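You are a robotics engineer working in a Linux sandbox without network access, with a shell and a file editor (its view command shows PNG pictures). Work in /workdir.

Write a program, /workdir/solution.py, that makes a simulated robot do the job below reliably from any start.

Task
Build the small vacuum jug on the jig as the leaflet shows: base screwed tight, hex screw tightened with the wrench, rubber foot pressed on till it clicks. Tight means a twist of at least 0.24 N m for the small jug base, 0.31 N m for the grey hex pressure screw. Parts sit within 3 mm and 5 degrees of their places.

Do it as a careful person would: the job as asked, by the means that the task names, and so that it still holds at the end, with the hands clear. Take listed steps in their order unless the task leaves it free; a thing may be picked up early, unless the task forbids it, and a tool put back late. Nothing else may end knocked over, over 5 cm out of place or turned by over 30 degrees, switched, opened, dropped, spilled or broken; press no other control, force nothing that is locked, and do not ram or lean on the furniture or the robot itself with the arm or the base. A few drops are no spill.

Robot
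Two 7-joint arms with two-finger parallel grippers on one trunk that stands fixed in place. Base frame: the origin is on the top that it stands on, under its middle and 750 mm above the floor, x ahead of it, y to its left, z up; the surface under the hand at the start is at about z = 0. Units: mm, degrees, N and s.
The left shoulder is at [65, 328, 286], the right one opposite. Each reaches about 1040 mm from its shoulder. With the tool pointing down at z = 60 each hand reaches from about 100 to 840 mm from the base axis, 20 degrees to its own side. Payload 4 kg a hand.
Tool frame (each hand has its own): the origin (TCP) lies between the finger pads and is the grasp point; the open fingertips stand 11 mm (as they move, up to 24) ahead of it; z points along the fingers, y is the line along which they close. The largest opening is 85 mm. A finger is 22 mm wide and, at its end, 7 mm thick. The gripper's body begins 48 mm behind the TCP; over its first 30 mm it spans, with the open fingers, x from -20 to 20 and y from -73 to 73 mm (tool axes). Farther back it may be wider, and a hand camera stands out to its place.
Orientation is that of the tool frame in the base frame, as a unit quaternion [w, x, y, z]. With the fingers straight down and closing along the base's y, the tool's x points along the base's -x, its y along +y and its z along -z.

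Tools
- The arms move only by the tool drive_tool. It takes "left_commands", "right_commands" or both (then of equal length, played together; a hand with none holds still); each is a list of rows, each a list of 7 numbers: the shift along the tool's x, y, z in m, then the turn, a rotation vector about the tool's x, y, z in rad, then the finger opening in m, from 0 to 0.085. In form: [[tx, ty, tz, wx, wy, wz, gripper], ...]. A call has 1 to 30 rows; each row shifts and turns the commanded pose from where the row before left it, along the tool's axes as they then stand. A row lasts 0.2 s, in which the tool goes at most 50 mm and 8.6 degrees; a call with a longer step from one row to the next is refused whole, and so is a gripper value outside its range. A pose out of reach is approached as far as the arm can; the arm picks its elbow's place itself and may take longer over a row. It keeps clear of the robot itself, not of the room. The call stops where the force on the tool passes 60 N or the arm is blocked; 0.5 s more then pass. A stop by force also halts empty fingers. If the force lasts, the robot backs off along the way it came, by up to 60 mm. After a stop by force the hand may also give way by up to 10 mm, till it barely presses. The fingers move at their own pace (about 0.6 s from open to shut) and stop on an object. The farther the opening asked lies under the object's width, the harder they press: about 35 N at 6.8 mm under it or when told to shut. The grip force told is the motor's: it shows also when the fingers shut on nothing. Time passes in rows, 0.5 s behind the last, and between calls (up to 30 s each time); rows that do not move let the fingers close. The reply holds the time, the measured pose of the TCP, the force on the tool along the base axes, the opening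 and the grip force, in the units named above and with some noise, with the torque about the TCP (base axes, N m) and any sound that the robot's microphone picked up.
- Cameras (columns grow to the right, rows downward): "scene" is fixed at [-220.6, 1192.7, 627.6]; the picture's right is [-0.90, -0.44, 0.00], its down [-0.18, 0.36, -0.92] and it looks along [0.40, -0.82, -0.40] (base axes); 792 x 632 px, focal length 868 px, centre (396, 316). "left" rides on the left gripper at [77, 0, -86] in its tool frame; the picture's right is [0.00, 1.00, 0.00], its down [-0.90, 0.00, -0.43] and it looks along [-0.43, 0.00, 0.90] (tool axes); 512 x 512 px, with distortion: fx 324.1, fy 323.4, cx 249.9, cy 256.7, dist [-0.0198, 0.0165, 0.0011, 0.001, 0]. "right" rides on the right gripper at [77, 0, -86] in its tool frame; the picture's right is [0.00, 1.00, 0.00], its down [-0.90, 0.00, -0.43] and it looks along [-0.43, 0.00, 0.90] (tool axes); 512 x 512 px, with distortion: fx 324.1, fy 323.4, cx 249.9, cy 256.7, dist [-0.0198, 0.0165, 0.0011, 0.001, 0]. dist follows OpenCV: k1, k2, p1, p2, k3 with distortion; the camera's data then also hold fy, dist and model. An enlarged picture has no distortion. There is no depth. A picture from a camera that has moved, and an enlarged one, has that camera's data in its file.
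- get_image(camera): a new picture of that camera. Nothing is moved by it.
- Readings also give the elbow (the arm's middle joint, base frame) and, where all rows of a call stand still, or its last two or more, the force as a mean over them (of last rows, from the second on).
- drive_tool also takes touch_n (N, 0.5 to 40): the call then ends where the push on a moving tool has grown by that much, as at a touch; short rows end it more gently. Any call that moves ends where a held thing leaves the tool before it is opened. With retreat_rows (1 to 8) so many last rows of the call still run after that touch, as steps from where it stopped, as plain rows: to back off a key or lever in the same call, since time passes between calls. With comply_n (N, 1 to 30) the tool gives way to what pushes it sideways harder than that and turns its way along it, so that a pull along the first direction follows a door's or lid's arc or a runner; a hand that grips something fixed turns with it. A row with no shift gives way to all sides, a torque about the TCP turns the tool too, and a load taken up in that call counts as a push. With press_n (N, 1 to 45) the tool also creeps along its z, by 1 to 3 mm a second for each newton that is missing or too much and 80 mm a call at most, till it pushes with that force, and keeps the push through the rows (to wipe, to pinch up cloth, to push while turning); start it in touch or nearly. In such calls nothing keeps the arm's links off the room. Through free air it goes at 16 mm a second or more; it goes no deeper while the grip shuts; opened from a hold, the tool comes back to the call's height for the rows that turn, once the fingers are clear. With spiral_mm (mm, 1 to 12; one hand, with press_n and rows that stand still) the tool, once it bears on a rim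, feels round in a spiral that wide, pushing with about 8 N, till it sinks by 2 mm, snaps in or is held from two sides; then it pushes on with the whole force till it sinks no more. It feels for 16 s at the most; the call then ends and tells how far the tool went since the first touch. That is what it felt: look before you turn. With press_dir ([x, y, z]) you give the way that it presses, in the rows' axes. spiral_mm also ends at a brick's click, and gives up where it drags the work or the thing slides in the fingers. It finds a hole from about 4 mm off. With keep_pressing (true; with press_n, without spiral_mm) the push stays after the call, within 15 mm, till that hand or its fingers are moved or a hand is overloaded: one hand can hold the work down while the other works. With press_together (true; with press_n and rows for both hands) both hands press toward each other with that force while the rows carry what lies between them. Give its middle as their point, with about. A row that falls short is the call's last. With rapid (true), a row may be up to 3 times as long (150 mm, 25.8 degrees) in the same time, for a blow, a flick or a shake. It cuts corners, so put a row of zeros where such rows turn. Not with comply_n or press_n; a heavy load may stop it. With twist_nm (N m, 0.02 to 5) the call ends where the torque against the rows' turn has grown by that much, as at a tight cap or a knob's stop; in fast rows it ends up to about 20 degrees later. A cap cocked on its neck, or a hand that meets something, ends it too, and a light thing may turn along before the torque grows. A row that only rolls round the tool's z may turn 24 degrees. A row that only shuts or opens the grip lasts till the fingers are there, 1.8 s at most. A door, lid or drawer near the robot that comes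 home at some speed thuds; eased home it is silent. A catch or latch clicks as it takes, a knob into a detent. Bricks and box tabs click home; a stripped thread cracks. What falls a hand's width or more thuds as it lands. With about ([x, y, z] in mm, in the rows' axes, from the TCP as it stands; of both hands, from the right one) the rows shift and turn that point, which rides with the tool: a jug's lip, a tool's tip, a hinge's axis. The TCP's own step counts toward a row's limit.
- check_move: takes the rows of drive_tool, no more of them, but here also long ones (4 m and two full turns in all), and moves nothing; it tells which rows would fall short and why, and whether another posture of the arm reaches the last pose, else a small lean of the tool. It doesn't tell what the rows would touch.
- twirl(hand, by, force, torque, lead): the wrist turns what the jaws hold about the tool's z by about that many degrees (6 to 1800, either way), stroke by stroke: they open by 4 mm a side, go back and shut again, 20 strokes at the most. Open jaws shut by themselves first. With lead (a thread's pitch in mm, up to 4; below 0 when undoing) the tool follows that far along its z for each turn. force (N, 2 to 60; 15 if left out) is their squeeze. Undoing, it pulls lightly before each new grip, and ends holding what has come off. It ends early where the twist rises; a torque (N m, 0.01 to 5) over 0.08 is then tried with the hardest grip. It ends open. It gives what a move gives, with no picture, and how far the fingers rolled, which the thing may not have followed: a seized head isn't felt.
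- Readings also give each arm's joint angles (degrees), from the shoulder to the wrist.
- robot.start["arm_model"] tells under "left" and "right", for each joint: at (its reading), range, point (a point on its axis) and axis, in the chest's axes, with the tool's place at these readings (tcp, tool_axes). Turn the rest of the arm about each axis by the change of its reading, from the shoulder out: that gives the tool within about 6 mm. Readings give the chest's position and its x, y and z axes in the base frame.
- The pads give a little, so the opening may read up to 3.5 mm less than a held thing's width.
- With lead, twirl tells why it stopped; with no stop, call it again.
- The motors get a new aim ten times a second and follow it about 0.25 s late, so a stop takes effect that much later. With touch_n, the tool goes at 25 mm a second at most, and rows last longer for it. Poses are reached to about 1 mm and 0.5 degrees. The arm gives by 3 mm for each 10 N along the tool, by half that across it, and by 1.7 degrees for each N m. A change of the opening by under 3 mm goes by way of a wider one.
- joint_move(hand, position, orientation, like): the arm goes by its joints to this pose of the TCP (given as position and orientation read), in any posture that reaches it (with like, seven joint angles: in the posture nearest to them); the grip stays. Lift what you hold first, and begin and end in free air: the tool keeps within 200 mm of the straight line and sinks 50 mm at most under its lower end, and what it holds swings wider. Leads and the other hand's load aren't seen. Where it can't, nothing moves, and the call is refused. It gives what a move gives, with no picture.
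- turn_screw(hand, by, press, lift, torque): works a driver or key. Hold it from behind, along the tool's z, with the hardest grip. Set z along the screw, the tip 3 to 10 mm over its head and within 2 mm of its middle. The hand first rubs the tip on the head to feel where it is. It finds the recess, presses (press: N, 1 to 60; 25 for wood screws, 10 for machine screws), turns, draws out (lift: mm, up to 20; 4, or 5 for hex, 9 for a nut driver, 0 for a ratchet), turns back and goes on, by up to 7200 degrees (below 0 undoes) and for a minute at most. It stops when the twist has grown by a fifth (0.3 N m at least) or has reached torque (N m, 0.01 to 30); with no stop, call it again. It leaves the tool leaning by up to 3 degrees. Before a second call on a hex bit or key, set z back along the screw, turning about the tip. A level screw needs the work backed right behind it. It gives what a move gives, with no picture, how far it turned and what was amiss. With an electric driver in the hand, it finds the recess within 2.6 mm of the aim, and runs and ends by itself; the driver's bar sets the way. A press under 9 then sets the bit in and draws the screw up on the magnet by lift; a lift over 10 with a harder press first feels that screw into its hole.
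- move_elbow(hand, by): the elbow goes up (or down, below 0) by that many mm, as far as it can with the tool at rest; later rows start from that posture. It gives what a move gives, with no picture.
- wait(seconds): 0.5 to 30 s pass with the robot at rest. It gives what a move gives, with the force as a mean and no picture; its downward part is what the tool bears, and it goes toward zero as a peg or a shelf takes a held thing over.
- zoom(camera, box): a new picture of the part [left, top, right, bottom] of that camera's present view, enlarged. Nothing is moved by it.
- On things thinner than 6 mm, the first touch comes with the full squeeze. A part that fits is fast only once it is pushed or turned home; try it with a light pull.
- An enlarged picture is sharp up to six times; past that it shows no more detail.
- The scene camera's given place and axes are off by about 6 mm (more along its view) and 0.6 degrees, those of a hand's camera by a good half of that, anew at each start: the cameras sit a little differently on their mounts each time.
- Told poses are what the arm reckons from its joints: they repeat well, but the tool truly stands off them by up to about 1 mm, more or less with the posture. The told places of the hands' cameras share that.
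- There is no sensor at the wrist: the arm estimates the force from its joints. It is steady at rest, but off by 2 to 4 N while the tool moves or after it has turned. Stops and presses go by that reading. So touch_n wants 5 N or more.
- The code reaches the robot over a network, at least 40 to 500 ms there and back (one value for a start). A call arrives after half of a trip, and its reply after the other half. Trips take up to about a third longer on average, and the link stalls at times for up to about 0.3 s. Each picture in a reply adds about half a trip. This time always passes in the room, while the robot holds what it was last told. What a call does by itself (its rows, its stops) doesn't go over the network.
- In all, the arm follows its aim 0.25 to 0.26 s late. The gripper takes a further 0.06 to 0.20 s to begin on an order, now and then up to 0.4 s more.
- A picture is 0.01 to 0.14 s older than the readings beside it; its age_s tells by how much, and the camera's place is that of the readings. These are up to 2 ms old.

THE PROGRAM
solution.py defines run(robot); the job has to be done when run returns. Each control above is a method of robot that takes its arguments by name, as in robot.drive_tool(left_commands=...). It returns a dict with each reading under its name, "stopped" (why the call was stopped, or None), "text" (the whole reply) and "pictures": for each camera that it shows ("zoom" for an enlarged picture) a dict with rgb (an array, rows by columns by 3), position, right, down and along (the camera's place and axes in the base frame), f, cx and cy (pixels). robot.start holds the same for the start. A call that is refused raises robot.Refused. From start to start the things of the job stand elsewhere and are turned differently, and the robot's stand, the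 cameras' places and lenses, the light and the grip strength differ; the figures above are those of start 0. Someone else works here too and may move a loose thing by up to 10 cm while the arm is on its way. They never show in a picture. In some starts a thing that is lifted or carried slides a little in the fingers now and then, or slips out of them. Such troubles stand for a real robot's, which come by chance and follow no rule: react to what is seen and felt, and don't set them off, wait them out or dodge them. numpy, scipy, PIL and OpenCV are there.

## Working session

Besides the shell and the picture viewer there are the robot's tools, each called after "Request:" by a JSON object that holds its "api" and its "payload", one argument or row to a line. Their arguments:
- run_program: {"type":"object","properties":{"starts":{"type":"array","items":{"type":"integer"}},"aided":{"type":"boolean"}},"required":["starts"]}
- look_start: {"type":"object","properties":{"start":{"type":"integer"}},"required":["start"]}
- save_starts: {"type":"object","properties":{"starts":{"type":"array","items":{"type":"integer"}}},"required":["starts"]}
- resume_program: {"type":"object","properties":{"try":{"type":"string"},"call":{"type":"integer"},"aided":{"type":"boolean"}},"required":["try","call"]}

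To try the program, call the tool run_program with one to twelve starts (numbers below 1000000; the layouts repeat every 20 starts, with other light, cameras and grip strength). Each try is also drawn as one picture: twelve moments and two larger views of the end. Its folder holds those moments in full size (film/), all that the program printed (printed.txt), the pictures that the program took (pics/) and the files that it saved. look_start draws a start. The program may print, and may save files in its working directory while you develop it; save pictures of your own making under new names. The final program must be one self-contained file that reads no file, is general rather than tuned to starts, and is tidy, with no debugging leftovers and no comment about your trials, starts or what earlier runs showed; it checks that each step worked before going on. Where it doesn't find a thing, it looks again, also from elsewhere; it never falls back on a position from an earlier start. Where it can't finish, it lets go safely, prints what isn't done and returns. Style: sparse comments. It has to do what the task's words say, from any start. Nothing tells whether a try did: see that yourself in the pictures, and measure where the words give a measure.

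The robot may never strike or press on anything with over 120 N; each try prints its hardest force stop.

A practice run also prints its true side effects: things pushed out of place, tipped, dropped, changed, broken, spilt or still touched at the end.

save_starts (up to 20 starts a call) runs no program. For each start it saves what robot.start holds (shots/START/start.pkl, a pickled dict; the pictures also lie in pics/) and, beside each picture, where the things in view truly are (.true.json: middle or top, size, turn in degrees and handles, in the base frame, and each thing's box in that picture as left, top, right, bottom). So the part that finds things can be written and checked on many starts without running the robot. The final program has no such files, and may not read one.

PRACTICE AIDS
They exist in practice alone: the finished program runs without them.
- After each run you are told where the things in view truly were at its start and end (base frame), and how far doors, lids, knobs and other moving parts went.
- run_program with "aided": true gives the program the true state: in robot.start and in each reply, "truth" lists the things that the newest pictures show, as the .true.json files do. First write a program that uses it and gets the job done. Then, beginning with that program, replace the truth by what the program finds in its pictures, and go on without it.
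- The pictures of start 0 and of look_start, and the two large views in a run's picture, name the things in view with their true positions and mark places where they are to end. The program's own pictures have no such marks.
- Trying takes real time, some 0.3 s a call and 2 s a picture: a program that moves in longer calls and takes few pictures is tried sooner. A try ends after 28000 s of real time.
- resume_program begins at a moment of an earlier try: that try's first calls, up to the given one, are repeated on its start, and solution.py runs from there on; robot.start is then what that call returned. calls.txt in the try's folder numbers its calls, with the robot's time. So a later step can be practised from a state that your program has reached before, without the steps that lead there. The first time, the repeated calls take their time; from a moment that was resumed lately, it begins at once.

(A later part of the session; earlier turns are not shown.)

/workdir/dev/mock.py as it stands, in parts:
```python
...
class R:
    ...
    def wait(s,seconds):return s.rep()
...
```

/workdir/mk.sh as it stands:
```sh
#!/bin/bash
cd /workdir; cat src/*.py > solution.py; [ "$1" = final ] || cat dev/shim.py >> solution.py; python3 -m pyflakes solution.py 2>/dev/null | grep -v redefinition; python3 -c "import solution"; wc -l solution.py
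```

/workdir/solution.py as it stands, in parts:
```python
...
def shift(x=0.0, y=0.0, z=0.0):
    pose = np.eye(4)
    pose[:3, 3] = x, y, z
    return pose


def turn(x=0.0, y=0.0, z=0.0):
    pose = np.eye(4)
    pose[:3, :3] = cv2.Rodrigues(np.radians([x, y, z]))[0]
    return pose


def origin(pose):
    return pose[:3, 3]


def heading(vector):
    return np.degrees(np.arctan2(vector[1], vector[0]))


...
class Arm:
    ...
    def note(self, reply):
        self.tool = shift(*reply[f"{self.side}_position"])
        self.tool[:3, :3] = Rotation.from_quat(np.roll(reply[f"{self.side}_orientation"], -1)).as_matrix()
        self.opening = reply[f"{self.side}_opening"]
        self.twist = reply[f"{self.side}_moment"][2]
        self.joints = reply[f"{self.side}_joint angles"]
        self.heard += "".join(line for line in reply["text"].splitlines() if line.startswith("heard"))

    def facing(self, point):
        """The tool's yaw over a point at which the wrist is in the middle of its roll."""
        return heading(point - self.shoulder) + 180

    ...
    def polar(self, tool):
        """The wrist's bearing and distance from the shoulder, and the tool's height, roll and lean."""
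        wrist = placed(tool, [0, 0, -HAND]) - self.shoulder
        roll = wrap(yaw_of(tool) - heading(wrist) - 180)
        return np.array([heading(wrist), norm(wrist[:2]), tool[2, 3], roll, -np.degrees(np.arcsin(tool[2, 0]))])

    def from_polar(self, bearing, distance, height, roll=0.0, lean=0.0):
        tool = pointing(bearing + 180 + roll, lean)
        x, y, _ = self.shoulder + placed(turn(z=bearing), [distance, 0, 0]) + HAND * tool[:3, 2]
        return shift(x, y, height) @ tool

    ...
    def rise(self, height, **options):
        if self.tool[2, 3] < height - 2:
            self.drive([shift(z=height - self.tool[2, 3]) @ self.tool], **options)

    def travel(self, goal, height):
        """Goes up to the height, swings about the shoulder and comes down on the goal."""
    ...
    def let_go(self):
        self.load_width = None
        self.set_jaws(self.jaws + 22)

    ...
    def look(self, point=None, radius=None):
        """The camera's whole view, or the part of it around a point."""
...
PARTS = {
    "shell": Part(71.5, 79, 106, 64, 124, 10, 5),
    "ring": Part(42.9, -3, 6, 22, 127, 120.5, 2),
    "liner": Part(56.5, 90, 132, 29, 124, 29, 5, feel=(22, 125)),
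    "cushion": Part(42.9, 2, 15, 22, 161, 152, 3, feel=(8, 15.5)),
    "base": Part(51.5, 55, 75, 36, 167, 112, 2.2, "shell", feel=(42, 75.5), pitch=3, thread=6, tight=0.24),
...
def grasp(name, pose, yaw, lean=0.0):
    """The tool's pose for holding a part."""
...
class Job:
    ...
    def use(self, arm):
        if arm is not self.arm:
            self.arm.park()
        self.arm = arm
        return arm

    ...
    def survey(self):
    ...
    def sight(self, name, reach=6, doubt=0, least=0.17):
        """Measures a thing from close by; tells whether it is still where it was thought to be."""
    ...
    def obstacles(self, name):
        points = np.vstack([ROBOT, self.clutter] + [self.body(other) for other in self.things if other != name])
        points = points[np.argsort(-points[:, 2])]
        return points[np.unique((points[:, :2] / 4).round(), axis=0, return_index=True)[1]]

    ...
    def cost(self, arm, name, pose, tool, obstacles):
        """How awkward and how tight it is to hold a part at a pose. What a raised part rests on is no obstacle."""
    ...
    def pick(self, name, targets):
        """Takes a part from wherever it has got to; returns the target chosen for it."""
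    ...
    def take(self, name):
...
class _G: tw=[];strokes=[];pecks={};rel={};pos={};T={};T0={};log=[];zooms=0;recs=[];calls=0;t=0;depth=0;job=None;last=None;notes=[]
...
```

View /workdir/v/a.png

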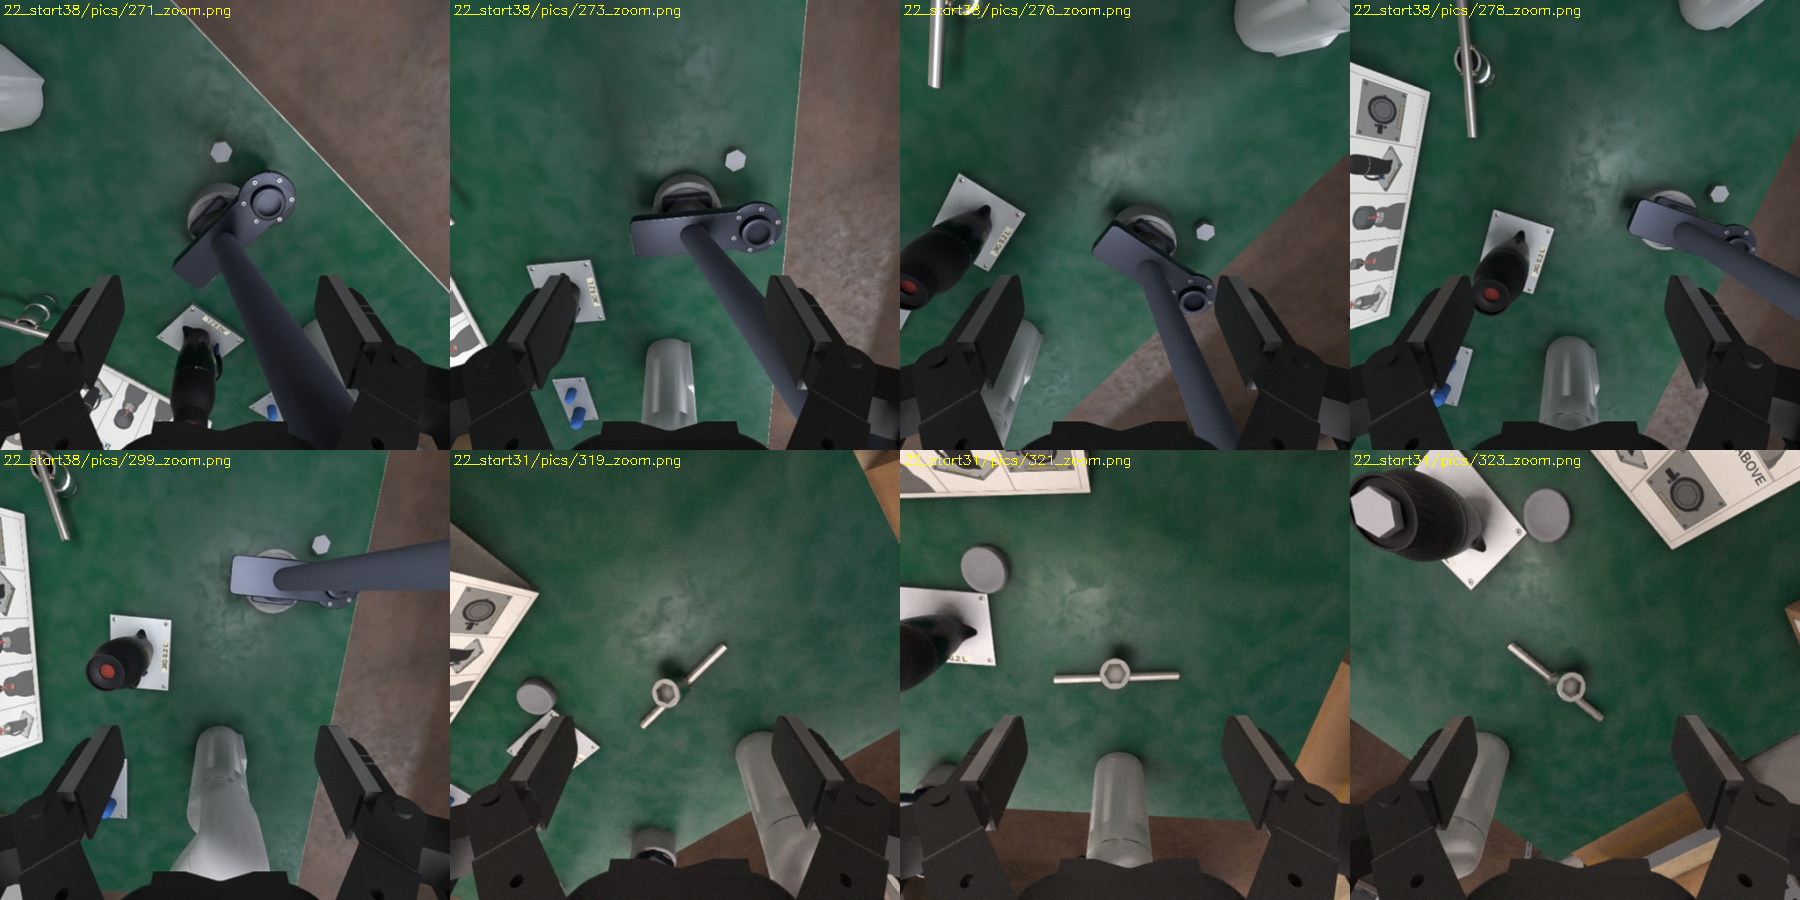

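```bash
cd /workdir && cat > dev/e_drop.py <<'E'

def _run(robot):
    job=Job(robot);job.survey();rng=np.random.default_rng(int(job.arms[0].mount[0]*1e6)%9999);out=[]
    def snap(n,tilt):
        arm=job.arm;arm.note(robot.wait(seconds=3));last=job.things[n];z0=_G.zooms;V=[]
        arm.jaws=85
        for side,roll in ((-90,-30),(0,0),(90,30)):
            away=(origin(last) if side<0 else np.array(_G.T[n]['centre']))-arm.shoulder;dist=np.clip(norm(away[:2]),240,520)
            arm.travel(arm.from_polar(np.clip(heading(away)+np.degrees(side/dist),-70,70),dist,330,roll),300);arm.look();V.append(dict(zoom=_G.zooms-1,mount=arm.mount,tool=arm.tool,opening=arm.opening))
        t=_G.T[n];out.append(dict(name=n,views=V,true=t));_pk.dump(out,open('drops.pkl','wb'))
        c=np.array(t['centre'],float);a=np.radians(t['yaw'])
        res.append(f"{tilt}>t{t['tilt']}z{c[2]:.0f}d{norm((c-origin(last))[:2]):.0f}")
        if n=='shell':c[:2]+=11*np.array([np.cos(a),np.sin(a)])
        job.things[n]=shift(*c[:2],max(c[2]-PARTS[n].height/2,0) if n=='ring' else 0)@turn(z=t['yaw']+90*(n=='shell'))
        return t['tilt']<3 and c[2]>0
    for n in ('liner','shell','wrench','base','foot','screw','cushion','ring'):
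        res=[]
        try:
            for tilt in (3,10,30,110):
                if n=='ring' and tilt>50:break
                pose=job.things[n]
                if tilt<50: job.pick(n,lambda arm:[pose])
                else:
                    ob=job.obstacles(n);c,arm,tool=min(((job.cost(a,n,pose,t,ob),a,t) for a in job.arms for t in [grasp(n,pose,a.facing(origin(pose))+r,-40) for r in (-90,-45,0,45,90)]),key=lambda x:x[0])
                    if c>40:break
                    job.use(arm).jaws=85;job.grip=inv(tool)@pose;arm.travel(shift(z=60)@tool,190);job.sight(n);job.take(n)
                arm=job.arm;arm.rise(arm.tool[2,3]+110)
                b,d,h,r,l=arm.polar(arm.tool)
                arm.travel(arm.from_polar(b,max(d,560),h,0,l+tilt) if tilt>50 else arm.tool@turn(y=tilt*(1 if d>400 else -1)),h)
                job.things[n]=arm.tool@job.grip;job.held=None;arm.load_width=None;arm.jaws=85;arm.rise(arm.tool[2,3]+80)
                if not snap(n,tilt):break
        except (Trouble,robot.Refused) as e:
            res.append('X');job.held=None;job.arm.let_go()
        print(n,*res)
        if n not in job.things:job.things[n]=shift(900,0)
    _G.notes=[]
E
./mk.sh; cat dev/e_drop.py >> solution.py
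```

```text
1182 solution.py
```

Request:
{"api": "run_program", "payload": {
  "starts": [2,3,6,7,8],
  "aided": true
}}

```text
start 2: the program ran to its end; ended at 533 s after 235 calls; force stops 0; side effects: sj liner was dropped, not set down; sj shell was dropped, not set down; sj wrench was dropped, not set down; picture: runs/023_start2/film.png
truly, at the start (base frame, mm): small jug shell middle [235.0, 137.0, 53.0], turned 23.0 degrees; small seal ring middle [385.0, 386.0, 37.0], turned -90.0 degrees; small glass liner middle [273.0, 329.0, 66.0], turned 13.0 degrees; red rubber cushion middle [487.0, 422.0, 7.0], turned -5.0 degrees; small jug base middle [307.0, -104.0, 38.0], turned -171.0 degrees; grey hex pressure screw middle [393.0, -67.0, 11.0], turned 4.0 degrees; grey rubber foot middle [142.0, -252.0, 11.0], turned -100.0 degrees; leaflet middle [563.0, 112.0, 133.0], turned -96.0 degrees; bench socket wrench middle [407.0, -263.0, 36.0], turned -70.0 degrees
truly, at the end (base frame, mm): small jug shell middle [283.0, 285.0, 28.0], turned -52.0 degrees; small seal ring middle [333.0, 392.0, 6.0], turned -98.0 degrees; small glass liner middle [203.0, 409.0, 29.0], turned 41.0 degrees; red rubber cushion middle [457.0, 389.0, 7.0], turned -78.0 degrees; small jug base middle [168.0, 35.0, 33.0], turned -7.0 degrees; grey hex pressure screw middle [354.0, -57.0, 12.0], turned -24.0 degrees; grey rubber foot middle [237.0, -245.0, 16.0], turned 174.0 degrees; bench socket wrench middle [299.0, -232.0, 32.0], turned -118.0 degrees
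liner 3>t90z29d102
shell 3>t83z28d148
wrench 3>t150z32d111
base 3>t102z33d198
foot 3>t0z11d112 10>t0z11d10 30>t168z16d32
screw 3>t0z11d3 10>t61z12d48
cushion 3>t180z7d46
ring 3>t9z6d51
cpu 40 []

start 3: the program ran to its end; ended at 482 s after 253 calls; force stops 0; side effects: sj shell was dropped, not set down; sj wrench was dropped, not set down; sj liner was dropped, not set down; picture: runs/023_start3/film.png
truly, at the start (base frame, mm): small jug shell middle [253.0, 355.0, 53.0], turned -90.0 degrees; small seal ring middle [385.0, 286.0, 37.0], turned -90.0 degrees; small glass liner middle [211.0, 210.0, 66.0], turned 41.0 degrees; red rubber cushion middle [272.0, 121.0, 7.0], turned -142.0 degrees; small jug base middle [162.0, -69.0, 38.0], turned 111.0 degrees; grey hex pressure screw middle [235.0, -334.0, 11.0], turned -90.0 degrees; grey rubber foot middle [137.0, -214.0, 11.0], turned -34.0 degrees; leaflet middle [553.0, -28.0, 133.0], turned -91.0 degrees; bench socket wrench middle [369.0, -277.0, 36.0], turned -108.0 degrees
truly, at the end (base frame, mm): small jug shell middle [187.0, 417.0, 28.0], turned -127.0 degrees; small seal ring middle [696.0, 254.0, 22.0], turned -25.0 degrees; small glass liner middle [140.0, 310.0, 28.0], turned 176.0 degrees; red rubber cushion middle [277.0, 120.0, 7.0], turned -141.0 degrees; small jug base middle [106.0, 164.0, 33.0], turned -109.0 degrees; grey hex pressure screw middle [406.0, -183.0, 12.0], turned -135.0 degrees; grey rubber foot middle [121.0, -155.0, 11.0], turned 66.0 degrees; box of cushions middle [655.0, 410.0, 30.0], turned -85.0 degrees; bench socket wrench middle [327.0, -377.0, 36.0], turned -118.0 degrees
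liner 3>t90z28d118
shell 3>t83z28d90
wrench 3>t0z36d51 10>t0z36d22 30>t0z36d3 X
base 3>t0z38d20 10>t102z33d216
foot 3>t180z11d63
screw 3>t61z12d230
cushion 3>t180z7d5
ring 3>t90z22d313
cpu 45 []

start 6: the program ran to its end; ended at 468 s after 242 calls; force stops 0; side effects: sj wrench was dropped, not set down; sj shell was dropped, not set down; sj liner was dropped, not set down; picture: runs/023_start6/film.png
truly, at the start (base frame, mm): small jug shell middle [382.0, 119.0, 53.0], turned 134.0 degrees; small seal ring middle [385.0, 286.0, 37.0], turned -90.0 degrees; small glass liner middle [139.0, 192.0, 66.0], turned 174.0 degrees; red rubber cushion middle [207.0, 82.0, 7.0], turned -155.0 degrees; small jug base middle [320.0, -310.0, 38.0], turned -109.0 degrees; grey hex pressure screw middle [318.0, -204.0, 11.0], turned -98.0 degrees; grey rubber foot middle [274.0, -429.0, 11.0], turned -151.0 degrees; leaflet middle [596.0, 43.0, 133.0], turned -95.0 degrees; bench socket wrench middle [442.0, -311.0, 36.0], turned -108.0 degrees; box of rubber feet middle [645.0, -520.0, 35.0], turned -94.0 degrees
truly, at the end (base frame, mm): small jug shell middle [223.0, 154.0, 28.0], turned 43.0 degrees; small seal ring middle [417.0, 368.0, 3.0], turned -106.0 degrees; small glass liner middle [203.0, 251.0, 28.0], turned 133.0 degrees; red rubber cushion middle [161.0, 119.0, 7.0], turned -135.0 degrees; small jug base middle [-4.0, -267.0, 33.0], turned 102.0 degrees; grey hex pressure screw middle [106.0, -125.0, 14.0], turned -109.0 degrees; grey rubber foot middle [314.0, -465.0, 11.0], turned -116.0 degrees; box of cushions middle [655.0, 410.0, 30.0], turned -85.0 degrees; bench socket wrench middle [374.0, -324.0, 21.0],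 turned -73.0 degrees
liner 3>t90z29d84
shell 3>t83z28d152
wrench 3>t95z21d67
base 3>t103z33d203
foot 3>t180z11d56
screw 3>t90z14d225
cushion 3>t0z7d15 10>t180z7d63
ring 3>t0z3d78 10>t0z3d7 30>t0z3d33
cpu 42 []

start 7: the program ran to its end; ended at 464 s after 245 calls; force stops 0; side effects: sj shell was dropped, not set down; sj liner was dropped, not set down; sj wrench was dropped, not set down; picture: runs/023_start7/film.png
truly, at the start (base frame, mm): small jug shell middle [343.0, 201.0, 53.0], turned 121.0 degrees; small seal ring middle [385.0, 386.0, 37.0], turned -90.0 degrees; small glass liner middle [444.0, 71.0, 66.0], turned 47.0 degrees; red rubber cushion middle [196.0, 150.0, 7.0], turned -81.0 degrees; small jug base middle [234.0, -144.0, 38.0], turned -139.0 degrees; grey hex pressure screw middle [243.0, -4.0, 11.0], turned -93.0 degrees; grey rubber foot middle [242.0, -286.0, 11.0], turned -64.0 degrees; leaflet middle [615.0, 47.0, 133.0], turned -90.0 degrees; bench socket wrench middle [408.0, -245.0, 36.0], turned -79.0 degrees
truly, at the end (base frame, mm): small jug shell middle [209.0, 263.0, 28.0], turned 9.0 degrees; small seal ring middle [435.0, 343.0, 7.0], turned 98.0 degrees; small glass liner middle [412.0, -23.0, 29.0], turned 166.0 degrees; red rubber cushion middle [165.0, 87.0, 7.0], turned 3.0 degrees; small jug base middle [57.0, -241.0, 33.0], turned -123.0 degrees; grey hex pressure screw middle [86.0, 117.0, 11.0], turned -22.0 degrees; grey rubber foot middle [234.0, -270.0, 18.0], turned -7.0 degrees; box of cushions middle [655.0, 510.0, 30.0], turned -85.0 degrees; bench socket wrench middle [325.0, -314.0, 32.0], turned -50.0 degrees
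liner 3>t90z29d98
shell 3>t83z28d225
wrench 3>t150z32d108
base 3>t103z33d199
foot 3>t164z18d19
screw 3>t0z11d2 10>t180z11d191
cushion 3>t0z7d68 10>t180z7d8
ring 3>t0z3d72 10>t10z7d2
cpu 46 []

start 8: the program ran to its end; ended at 504 s after 253 calls; force stops 0; side effects: sj liner is still touched; sj wrench was dropped, not set down; sj liner was dropped, not set down; picture: runs/023_start8/film.png
truly, at the start (base frame, mm): small jug shell middle [495.0, 329.0, 53.0], turned -63.0 degrees; small seal ring middle [385.0, 286.0, 37.0], turned -90.0 degrees; small glass liner middle [122.0, 234.0, 66.0], turned 30.0 degrees; red rubber cushion middle [293.0, 106.0, 7.0], turned -144.0 degrees; small jug base middle [432.0, -67.0, 38.0], turned 121.0 degrees; grey hex pressure screw middle [291.0, -339.0, 11.0], turned -25.0 degrees; grey rubber foot middle [299.0, -487.0, 11.0], turned 104.0 degrees; leaflet middle [594.0, 1.0, 133.0], turned -90.0 degrees; bench socket wrench middle [446.0, -321.0, 36.0], turned -96.0 degrees
truly, at the end (base frame, mm): small jug shell middle [700.0, 248.0, 28.0], turned -162.0 degrees; small seal ring middle [431.0, 310.0, 7.0], turned -24.0 degrees; small glass liner middle [106.0, 254.0, 68.0], turned 29.0 degrees; red rubber cushion middle [305.0, 107.0, 7.0], turned -132.0 degrees; small jug base middle [464.0, 19.0, 33.0], turned 170.0 degrees; grey hex pressure screw middle [148.0, -408.0, 11.0], turned -125.0 degrees; grey rubber foot middle [305.0, -524.0, 11.0], turned -46.0 degrees; box of cushions middle [655.0, 410.0, 30.0], turned -85.0 degrees; bench socket wrench middle [535.0, -386.0, 32.0], turned -141.0 degrees
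liner 3>t17z68d20
shell 3>t83z28d148
wrench 3>t150z32d109
base 3>t0z38d1 10>t102z33d81
foot 3>t0z11d32 10>t180z11d68
screw 3>t0z11d1 10>t180z11d153
cushion 3>t0z7d7 10>t180z7d18
ring 3>t169z7d51
cpu 47 []
```

```bash
cd /workdir && ls && cat mk.sh && wc -l src/* && cat src/a_geo.py src/b_shapes.py
```

```text
dev
last.sh
mk.sh
mont.py
pics
runs
shots
solution.py
src
src_v1
start0
v
#!/bin/bash
cd /workdir; cat src/*.py > solution.py; [ "$1" = final ] || cat dev/shim.py >> solution.py; python3 -m pyflakes solution.py 2>/dev/null | grep -v redefinition; python3 -c "import solution"; wc -l solution.py
   79 src/a_geo.py
   83 src/b_shapes.py
  240 src/c_vision.py
  203 src/d_arm.py
  477 src/e_job.py
 1082 total
"""Builds the small vacuum jug on its jig. Lengths in mm, angles in degrees, poses as 4 x 4 matrices."""
from contextlib import suppress
from dataclasses import dataclass
from functools import cached_property, partial
from itertools import islice, product

import cv2
import numpy as np
from numpy.linalg import inv, norm
from scipy.ndimage import maximum_filter1d, uniform_filter1d
from scipy.optimize import least_squares
from scipy.spatial.transform import Rotation


# Geometry

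def shift(x=0.0, y=0.0, z=0.0):
    pose = np.eye(4)
    pose[:3, 3] = x, y, z
    return pose


def turn(x=0.0, y=0.0, z=0.0):
    pose = np.eye(4)
    pose[:3, :3] = cv2.Rodrigues(np.radians([x, y, z]))[0]
    return pose


def origin(pose):
    return pose[:3, 3]


def heading(vector):
    return np.degrees(np.arctan2(vector[1], vector[0]))


def yaw_of(pose):
    return heading(pose[:, 1]) - 90


def wrap(angle, period=360):
    return (angle + period / 2) % period - period / 2


def placed(pose, points):
    return np.asarray(points, float) @ pose[:3, :3].T + origin(pose)


def nudged(pose, step):
    """Shifts a pose and turns it about its own origin, both in base axes."""
    return shift(*(origin(pose) + step[:3])) @ turn(*step[3:6]) @ shift(*-origin(pose)) @ pose


def step_between(first, second):
    spin = Rotation.from_matrix(second[:3, :3] @ first[:3, :3].T).as_rotvec(degrees=True)
    return np.r_[origin(second) - origin(first), spin]


def ramp(value, zero, one):
    return np.clip((value - zero) / (one - zero), 0, 1)


def hoop(radius, z, count=48):
    angle = np.linspace(0, 2 * np.pi, count, endpoint=False)
    return np.c_[radius * np.cos(angle), radius * np.sin(angle), np.full(count, z)]


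def disc(radius, z):
    return np.vstack([hoop(radius, z, 12), hoop(radius / 2, z, 6)])


def lathe(*profile, count=48):
    return np.vstack([hoop(radius, z, count) for radius, z in profile])


def lattice(*axes):
    return np.stack(np.meshgrid(*axes, indexing="ij"), -1).reshape(-1, len(axes)).astype(float)


# What things look like

@dataclass
class Shape:
    """A thing standing on its origin: convex solids, rims seen from above, and spots with their colours."""
    solids: list
    rims: list
    spots: list
    least: float = 0.0  # score that a sighting needs
    period: int = 0


HANDLE = np.array([[x, y, z] for x in (-6.5, 6.5) for y, z in
                   ((28, 8), (50, 12), (59, 20), (61, 32), (61, 48), (54.5, 65), (36, 85))])
SPOUT = np.array([[side * x, y, z] for side in (-1, 1) for x, y, z in ((9, -26, 0), (5, -36, 0), (2, -38.5, 0), (3, -28, 22))])
BAR = placed(shift(z=65) @ turn(y=90), lathe(*[(7, z) for z in range(-100, 101, 10)], count=24))
PINS = np.array([[-11.8, 42.3, 0], [11.8, 42.3, 0]])
PLATE_X, PLATE_Y = (-54.5, 54.5), (-59.4, 74.4)

SHAPES = {
    "jig": Shape(
        [lattice(PLATE_X, PLATE_Y, [9.5])],
        [hoop(5, 124)],
        [("pale", lattice((-46, -20, 20, 46), (-51, -15, 20, 66), [10])),
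         ("-pale", np.vstack([lattice((-64, 64), (-45, 7, 60), [10]), lattice((-40, 0, 40), (-69, 84), [10])])),
         ("blue", PINS + [0, 0, 24])], 0.05, 360),
    "shell": Shape(
        [lathe((23.2, 0), (28.2, 22), (35.7, 87), (36, 95), (31.5, 106.5)), HANDLE, SPOUT],
        [hoop(31, 106.5)],
        [("dark", np.vstack([hoop(27, 106, 12), disc(22, 30)])), ("black", disc(26, 106)),
         ("-dark", hoop(55, 70, 16)), ("dark", np.array([[0, 46, 70], [0, 56, 50], [0, 59, 30], [0, 52, 10]]))],
        0.05, 360),
    "ring": Shape(
        [lathe((20.4, 0), (21.5, 1), (21.5, 4.8), (20.4, 6))],
        [hoop(12.25, 4.8)],
        [("pale", hoop(17, 6, 12)), ("-pale", disc(6, 6))], 0.1),
    "liner": Shape(
        [lathe((17.5, 14), (26, 32), (28.5, 45), (28.5, 105), (25.5, 116), (21, 121), (11, 125)),
         lathe((16.5, 0), (16.5, 14))],
        [hoop(2, 131.5)],
        [("pale", disc(18, 119)), ("-plain", disc(12, 121)), ("-pale", hoop(40, 105, 16))], 0.06),
    "cushion": Shape(
        [lathe((21.5, -0.5), (21.5, 9.5), (17, 14.5))],
        [hoop(17, 14.5)],
        [("red", disc(15, 14)), ("bench", hoop(32, 7, 16))], 0.08),
    "base": Shape(
        [lathe((34, 0), (35.7, 4), (35.7, 16), (34.7, 34), (30, 46), (26, 52)),
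         lathe((25.5, 52), (25.5, 72), (24.7, 75.7))],
        [hoop(22.7, 75.7), hoop(9.5, 69)],
        [("charcoal", np.vstack([hoop(19, 75, 10), hoop(30, 15, 10)])), ("-dark", hoop(48, 30, 16))], 0.08),
    "screw": Shape(
        [lathe((15.4, 11), (15.4, 22), count=6)],
        [hoop(15.4, 22, 6)],
        [("pale", disc(9, 22)), ("bench", hoop(25, 15, 16))], 0.15, 60),
    "wrench": Shape(
        [BAR, lathe((21.3, 0), (21.3, 28)), lathe((18.3, 28), (18.3, 61))],
        [],
        [("pale", lattice(np.linspace(-92, 92, 14), [0], [66])),
         ("-pale", np.vstack([lattice((-80, -45, 45, 80), (-18, 18), [65]), lattice((-112, 112), (-3, 3), [65])]))],
        0.1, 180),
    "foot": Shape(
        [lathe((28.5, 0.3), (29, 6), (29, 19), (27.2, 21.8))],
        [hoop(27.2, 21.8)],
        [("pale", disc(23, 22)), ("plain", disc(14, 22)), ("bench", hoop(40, 11, 16))], 0.1),
}

LYING = shift(z=28.5) @ turn(y=90) @ shift(z=-66)
LYING_SPOTS = [
    ("pale", np.vstack([lattice([-24], (-10, 0, 10), (45, 65, 85, 105)), lattice([-14], [0], (8, 20))])),
    ("-plain", lattice([-24], (-10, 0, 10), (45, 75, 105))),
    ("-pale", np.vstack([lattice([0], (-38, 38), (45, 75, 105)), lattice([0], (-27, 27), (5, 130)), [[0, 0, -12]]]))]


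def stances(name):
    """The ways a thing may rest, each as its pose at the base origin, its spots and its period of turning."""
    shape = SHAPES[name]
    yield np.eye(4), shape.spots, shape.period
    if name == "ring":
        yield shift(z=34), shape.spots + [("blue", disc(6, 8))], 0
    if name == "liner":
        yield LYING, LYING_SPOTS, 360
```

```bash
cd /workdir && cat src/c_vision.py
```

```text
# Vision

SHOULDERS = {"left": np.array([60, 330, 285.8]), "right": np.array([60, -330, 285.8])}
BENCH_X, BENCH_Y = np.arange(-60, 680, 4), np.arange(-640, 720, 4)
BENCH = lattice(BENCH_X, BENCH_Y, [0])


def fingertip(opening):
    """How far the fingertips stand ahead of the TCP."""
    return float(np.interp(opening, [0, 27, 43, 58, 72, 85], [24, 23.3, 21.8, 19.3, 15.7, 11]))


def robot_solids(tool, opening):
    yield placed(tool, lattice((-40, 22), (-75, 75), [-58]))
    for side in (-1, 1):
        tip = lattice((-12, 12), side * (opening / 2 + np.array([-1, 9])), [fingertip(opening) + 1])
        root = lattice((-13, 13), side * (opening / 2 + np.array([-4, 16])), [-52])
        yield placed(tool, np.vstack([tip, root]))
    for shoulder in SHOULDERS.values():
        yield lathe((50, 0), (55, 330)) + shoulder * [1, 1, 0]
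    yield np.vstack([lathe((52, 0), (52, 45)), lattice((-115, 68), (-30, 30), [105])])


class View:
    """A picture without distortion from a hand camera, whose told place is corrected by mount."""

    def __init__(self, picture, mount, tool, opening):
        self.rgb = picture["rgb"].astype(np.float32)
        self.focal = picture["f"]
        self.centre = np.array([picture["cx"], picture["cy"]]) - 0.5
        self.told = shift(*picture["position"])
        axes = np.c_[picture["right"], picture["down"], picture["along"]]
        self.told[:3, :3] = Rotation.from_matrix(axes).as_matrix()
        self.remount(mount)
        self.soft = cv2.GaussianBlur(16 * np.sqrt(self.rgb + 4), (0, 0), 1)
        self.clear = np.ones(self.rgb.shape[:2], np.float32)
        for solid in robot_solids(tool, opening):
            if placed(self.inward, solid)[:, 2].min() > 5:
                cv2.fillConvexPoly(self.clear, cv2.convexHull(self.project(solid).astype(np.int32)), 0)

    def remount(self, mount):
        self.inward = inv(self.told @ shift(*mount[:3]) @ turn(*mount[3:]))

    def project(self, points):
        seen = placed(self.inward, points)
        return self.centre + self.focal * seen[..., :2] / np.maximum(seen[..., 2:], 5)

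    @staticmethod
    def sample(image, pixels):
        """Reads an image at an array of rows of pixels; outside it reads 0."""
        chunks = np.array_split(np.clip(pixels, -9, 9999).astype(np.float32), len(pixels) // 30000 + 1)
        return np.concatenate([cv2.remap(image, chunk, None, cv2.INTER_LINEAR) for chunk in chunks])

    @cached_property
    def colours(self):
        smooth = cv2.GaussianBlur(self.rgb, (0, 0), 1)
        red, green, blue = cv2.split(np.log(smooth + 8))
        warm, cool = red - green, blue - green
        bench = ramp(warm, -0.1, -0.18) * ramp(cool, 0.08, 0)
        level = smooth[..., 1] / (np.median(smooth[bench > 0.9, 1]) if bench.mean() > 0.1 else 75)
        grey = ramp(abs(warm), 0.2, 0.11) * ramp(cool, 0.28, 0.16)
        black = ramp(level, 0.42, 0.25)
        rough = cv2.blur(abs(green - cv2.blur(green, (7, 7))), (7, 7))
        maps = {"bench": bench * (1 - black), "pale": grey * ramp(level, 0.85, 1.25), "black": black,
                "charcoal": grey * ramp(level, 1.2, 0.9) * ramp(level, 0.12, 0.25),
                "dark": np.maximum(black, grey * ramp(level, 1.2, 0.9)), "red": ramp(warm, 0.5, 0.68),
                "blue": cv2.dilate(ramp(cool, 0.18, 0.3), np.ones((5, 5))), "plain": ramp(rough, 0.035, 0.015)}
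        return {**maps, **{"-" + name: 1 - image for name, image in maps.items()}}

    def outline(self, shape, pose):
        """The shape's visible edges: points in its own frame, their pixels and their normals in the picture."""
        covered = np.zeros_like(self.clear)
        loops = []
        for solid in shape.solids:
            pixels = self.project(placed(pose, solid)).astype(np.float32)
            order = cv2.convexHull(pixels, returnPoints=False)[:, 0]
            cv2.fillConvexPoly(covered, pixels[order].round().astype(np.int32), 1)
            loops.append(solid[order])
        outer = self.clear * (1 - cv2.erode(covered, np.ones((5, 5))))
        found = []
        for loop, shown in [(loop, outer) for loop in loops] + [(rim, self.clear) for rim in shape.rims]:
            loop = np.vstack([loop, loop[:1]])
            sides = np.diff(self.project(placed(pose, loop)), axis=0)
            run = np.r_[0, np.cumsum(norm(sides, axis=1) + 1e-6)]
            stops = np.linspace(0, run[-1], int(np.clip(run[-1] / 5, 16, 200)) + 2)[1:-1]
            points = np.stack([np.interp(stops, run, column) for column in loop.T], 1)
            along = sides[np.searchsorted(run, stops) - 1]
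            normals = along[:, ::-1] * [1, -1] / (norm(along, axis=1, keepdims=True) + 1e-9)
            pixels = self.project(placed(pose, points))
            keep = self.sample(shown, pixels[None])[0] > 0.99
            found.append(np.c_[points, pixels, normals][keep & (abs(pixels - 255.5) < 250).all(1)])
        return np.split(np.vstack(found), [3, 5], axis=1)

    def contrast(self, pixels, normals, reach):
        """Edge strength from 0 to 1 along each normal, at half-pixel steps from -reach to reach."""
        spots = pixels[:, None] + np.arange(-reach - 0.5, reach + 0.6, 0.5)[:, None] * normals[:, None]
        shades = self.sample(self.soft, np.clip(spots, 0, len(self.soft) - 1))
        slope = np.square(shades[:, 2:] - shades[:, :-2]).sum(2) ** 0.75
        return slope / (slope + 12)


def colour_match(views, spots, pose, offsets):
    """How well the views show the spots' colours, for the pose shifted by each of the offsets."""
    total, count = np.zeros(len(offsets)), np.full(len(offsets), 0.4)
    for view in views:
        middle = placed(pose, spots[0][1]).mean(0) + offsets
        seen = np.flatnonzero(view.sample(view.clear, view.project(middle)[:, None]) > 0.5)
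        if not len(seen):
            continue
        score, weight = 1, 1
        for colour, points in spots:
            pixels = view.project(offsets[seen, None] + placed(pose, points))
            clear = view.sample(view.clear, pixels)
            share = (view.sample(view.colours[colour], pixels) * clear).sum(1) / (clear.sum(1) + 1e-3)
            score, weight = score * (0.05 + 0.95 * share), np.minimum(weight, clear.mean(1))
        total[seen] += score * weight ** 2
        count[seen] += weight ** 2
    return total / count


def edge_match(views, shape, pose, spread):
    """Lays the outline on the edges near a pose, which may be nudged by up to each row of spread either way."""
    slopes, outlines = [], []
    for view in views:
        points, pixels, normals = view.outline(shape, pose)
        if len(points) >= 12:
            moved = [view.project(placed(nudged(pose, step / 50), points)) - pixels for step in spread]
            slopes.append(50 * (np.array(moved) * normals).sum(2))
            outlines.append((view, pixels, normals))
    if not slopes:
        return pose, 0.0
    slopes = np.hstack(slopes)
    reach = int(min(abs(slopes).sum(0).max(), 120)) + 8
    contrast = np.vstack([view.contrast(pixels, normals, reach) for view, pixels, normals in outlines])
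    contrast -= uniform_filter1d(contrast, 33)
    rows = np.arange(len(contrast))
    count = (41, 25, 13, 7, 5)[len(spread) - 1]
    grid = lattice(*[np.linspace(-1, 1, count)] * len(spread))
    best = np.zeros(len(spread))
    for scale in (1, 0.35, 0.12, 0.04):
        blurred = maximum_filter1d(contrast, 2 * int(1.4 * scale * np.median(norm(slopes, axis=0)) / (count - 1)) + 1)
        trials = np.clip(best + scale * grid, -1, 1)
        index = np.clip(2 * (trials @ slopes + reach), 0, contrast.shape[1] - 1.001)
        low = index.astype(int)
        scores = (blurred[rows, low] * (low + 1 - index) + blurred[rows, low + 1] * (index - low)).mean(1)
        best = trials[scores.argmax()]
    return nudged(pose, best @ spread), float(scores.max())


def fit(views, shape, pose, spread):
    pose, _ = edge_match(views, shape, pose, spread)
    return edge_match(views, shape, pose, spread / 4)


def refit(views, name, pose, reach, doubt=0):
    """Fits a resting thing anew, within reach of the pose and turned from it by up to doubt."""
    shape = SHAPES[name]
    spread = np.diag([reach, reach, 0, 0, 0, 9])[[0, 1, 5] if shape.period or pose[2, 2] < 0.5 else [0, 1]]
    if doubt:
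        pose, _ = edge_match(views, shape, pose, spread)
        turned = [edge_match(views, shape, pose @ turn(z=yaw), spread) for yaw in range(-doubt, doubt, 15)]
        pose, _ = max(turned, key=lambda match: match[1])
    return fit(views, shape, pose, spread)


def fit_held(view, name, pose, tool):
    """Fits a part that may have slid down between the pads, and shifted and swung there a little."""
    shape, across, up, still = SHAPES[name], tool[:3, 1], np.array([0, 0, 1]), np.zeros(3)
    along = np.cross(across, up)
    swing = np.r_[-np.radians(max(tool[2, 3] - pose[2, 3] - 10, 0)) * along, across]
    spread = np.array([np.r_[2 * along, still], np.r_[across, still], np.r_[2.5 * up, still], 3 * swing, np.r_[still, 3 * up]])
    matches = []
    for depth in (0, 3, 7, 11, 15):
        start, _ = edge_match([view], shape, shift(z=-depth) @ pose, spread[:3 if depth else 2])
        found, score = fit([view], shape, start, spread[:5 if shape.period else 4] * [1, 1, depth > 0, 1, 1, 1])
        matches.append((found, score * (0.9 - 0.01 * depth if depth else 1)))
    return max(matches, key=lambda match: match[1])


def candidates(views, name, places):
    """Where among the places a thing may be, as (score, pose), best first."""
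    found = []
    for rest, spots, period in stances(name):
        colour, points = spots[0]
        core = placed(rest, points)[::3] * ([0.15, 0.15, 1] if period else 1)
        likely = places[colour_match(views, [(colour, core)], np.eye(4), places) > 0.25]
        if not len(likely):
            continue
        poses = [turn(z=yaw) @ rest for yaw in range(0, period if period > 60 else 1, 8)]
        scores = np.array([colour_match(views, spots, pose, likely) for pose in poses])
        for _ in range(4):
            which, where = np.unravel_index(scores.argmax(), scores.shape)
            if scores[which, where] < 0.1:
                break
            scores[:, norm(likely - likely[where], axis=1) < 20] = 0
            pose, edges = refit(views, name, shift(*likely[where]) @ poses[which], 7, {"screw": 30, "shell": 180}.get(name, 0))
            found.append((edges * colour_match(views, spots, pose, np.zeros((1, 3)))[0], pose))
    return sorted(found, key=lambda item: -item[0])


def calibrate(views, jig):
    """Solves a camera's mounting error together with the jig's pose."""
    plate = Shape(SHAPES["jig"].solids, [], [])

    def state(values):
        for view in views:
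            view.remount(values[:6])
        return nudged(jig, [*values[6:8], 0, 0, 0, values[8]])

    def misses(values):
        pose = state(values)
        off = [((view.project(placed(pose, points)) - edges) * normals).sum(1) for view, points, edges, normals in marks]
        return np.concatenate(off + [values[:6] * [0.3, 0.3, 0.2, 3, 3, 3]])

    values = np.zeros(9)
    for shape, reach in ((plate, 30), (plate, 10), (SHAPES["jig"], 5), (SHAPES["jig"], 2)):
        pose, marks = state(values), []
        for view in views:
            points, pixels, normals = view.outline(shape, pose)
            if len(points) >= 12:
                offsets = view.contrast(pixels, normals, reach).argmax(1) / 2 - reach
                marks.append((view, points, pixels + offsets[:, None] * normals, normals))
        values = least_squares(misses, values, loss="cauchy", f_scale=max(0.7, reach / 4), max_nfev=30).x
    return values[:6], state(values)


def clutter(views):
    """Points as high as whatever covers the bench may be, judged by their distance from bare bench."""
    cells = lattice(BENCH_X[::3], BENCH_Y[::3], [0])
    seen, bare = np.zeros((2, len(cells)), bool)
    for view in views:
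        pixels = view.project(cells)[:, None]
        shown = view.sample(view.clear, pixels)[:, 0] > 0.9
        seen |= shown
        bare |= shown & (view.sample(view.colours["bench"], pixels)[:, 0] > 0.5)
    covered = (~bare).reshape(len(BENCH_X[::3]), -1).astype(np.uint8)
    cells[:, 2] = np.minimum(24 * cv2.distanceTransform(covered, cv2.DIST_L2, 5).ravel() - 12, 270)
    return cells[seen & ~bare]
```

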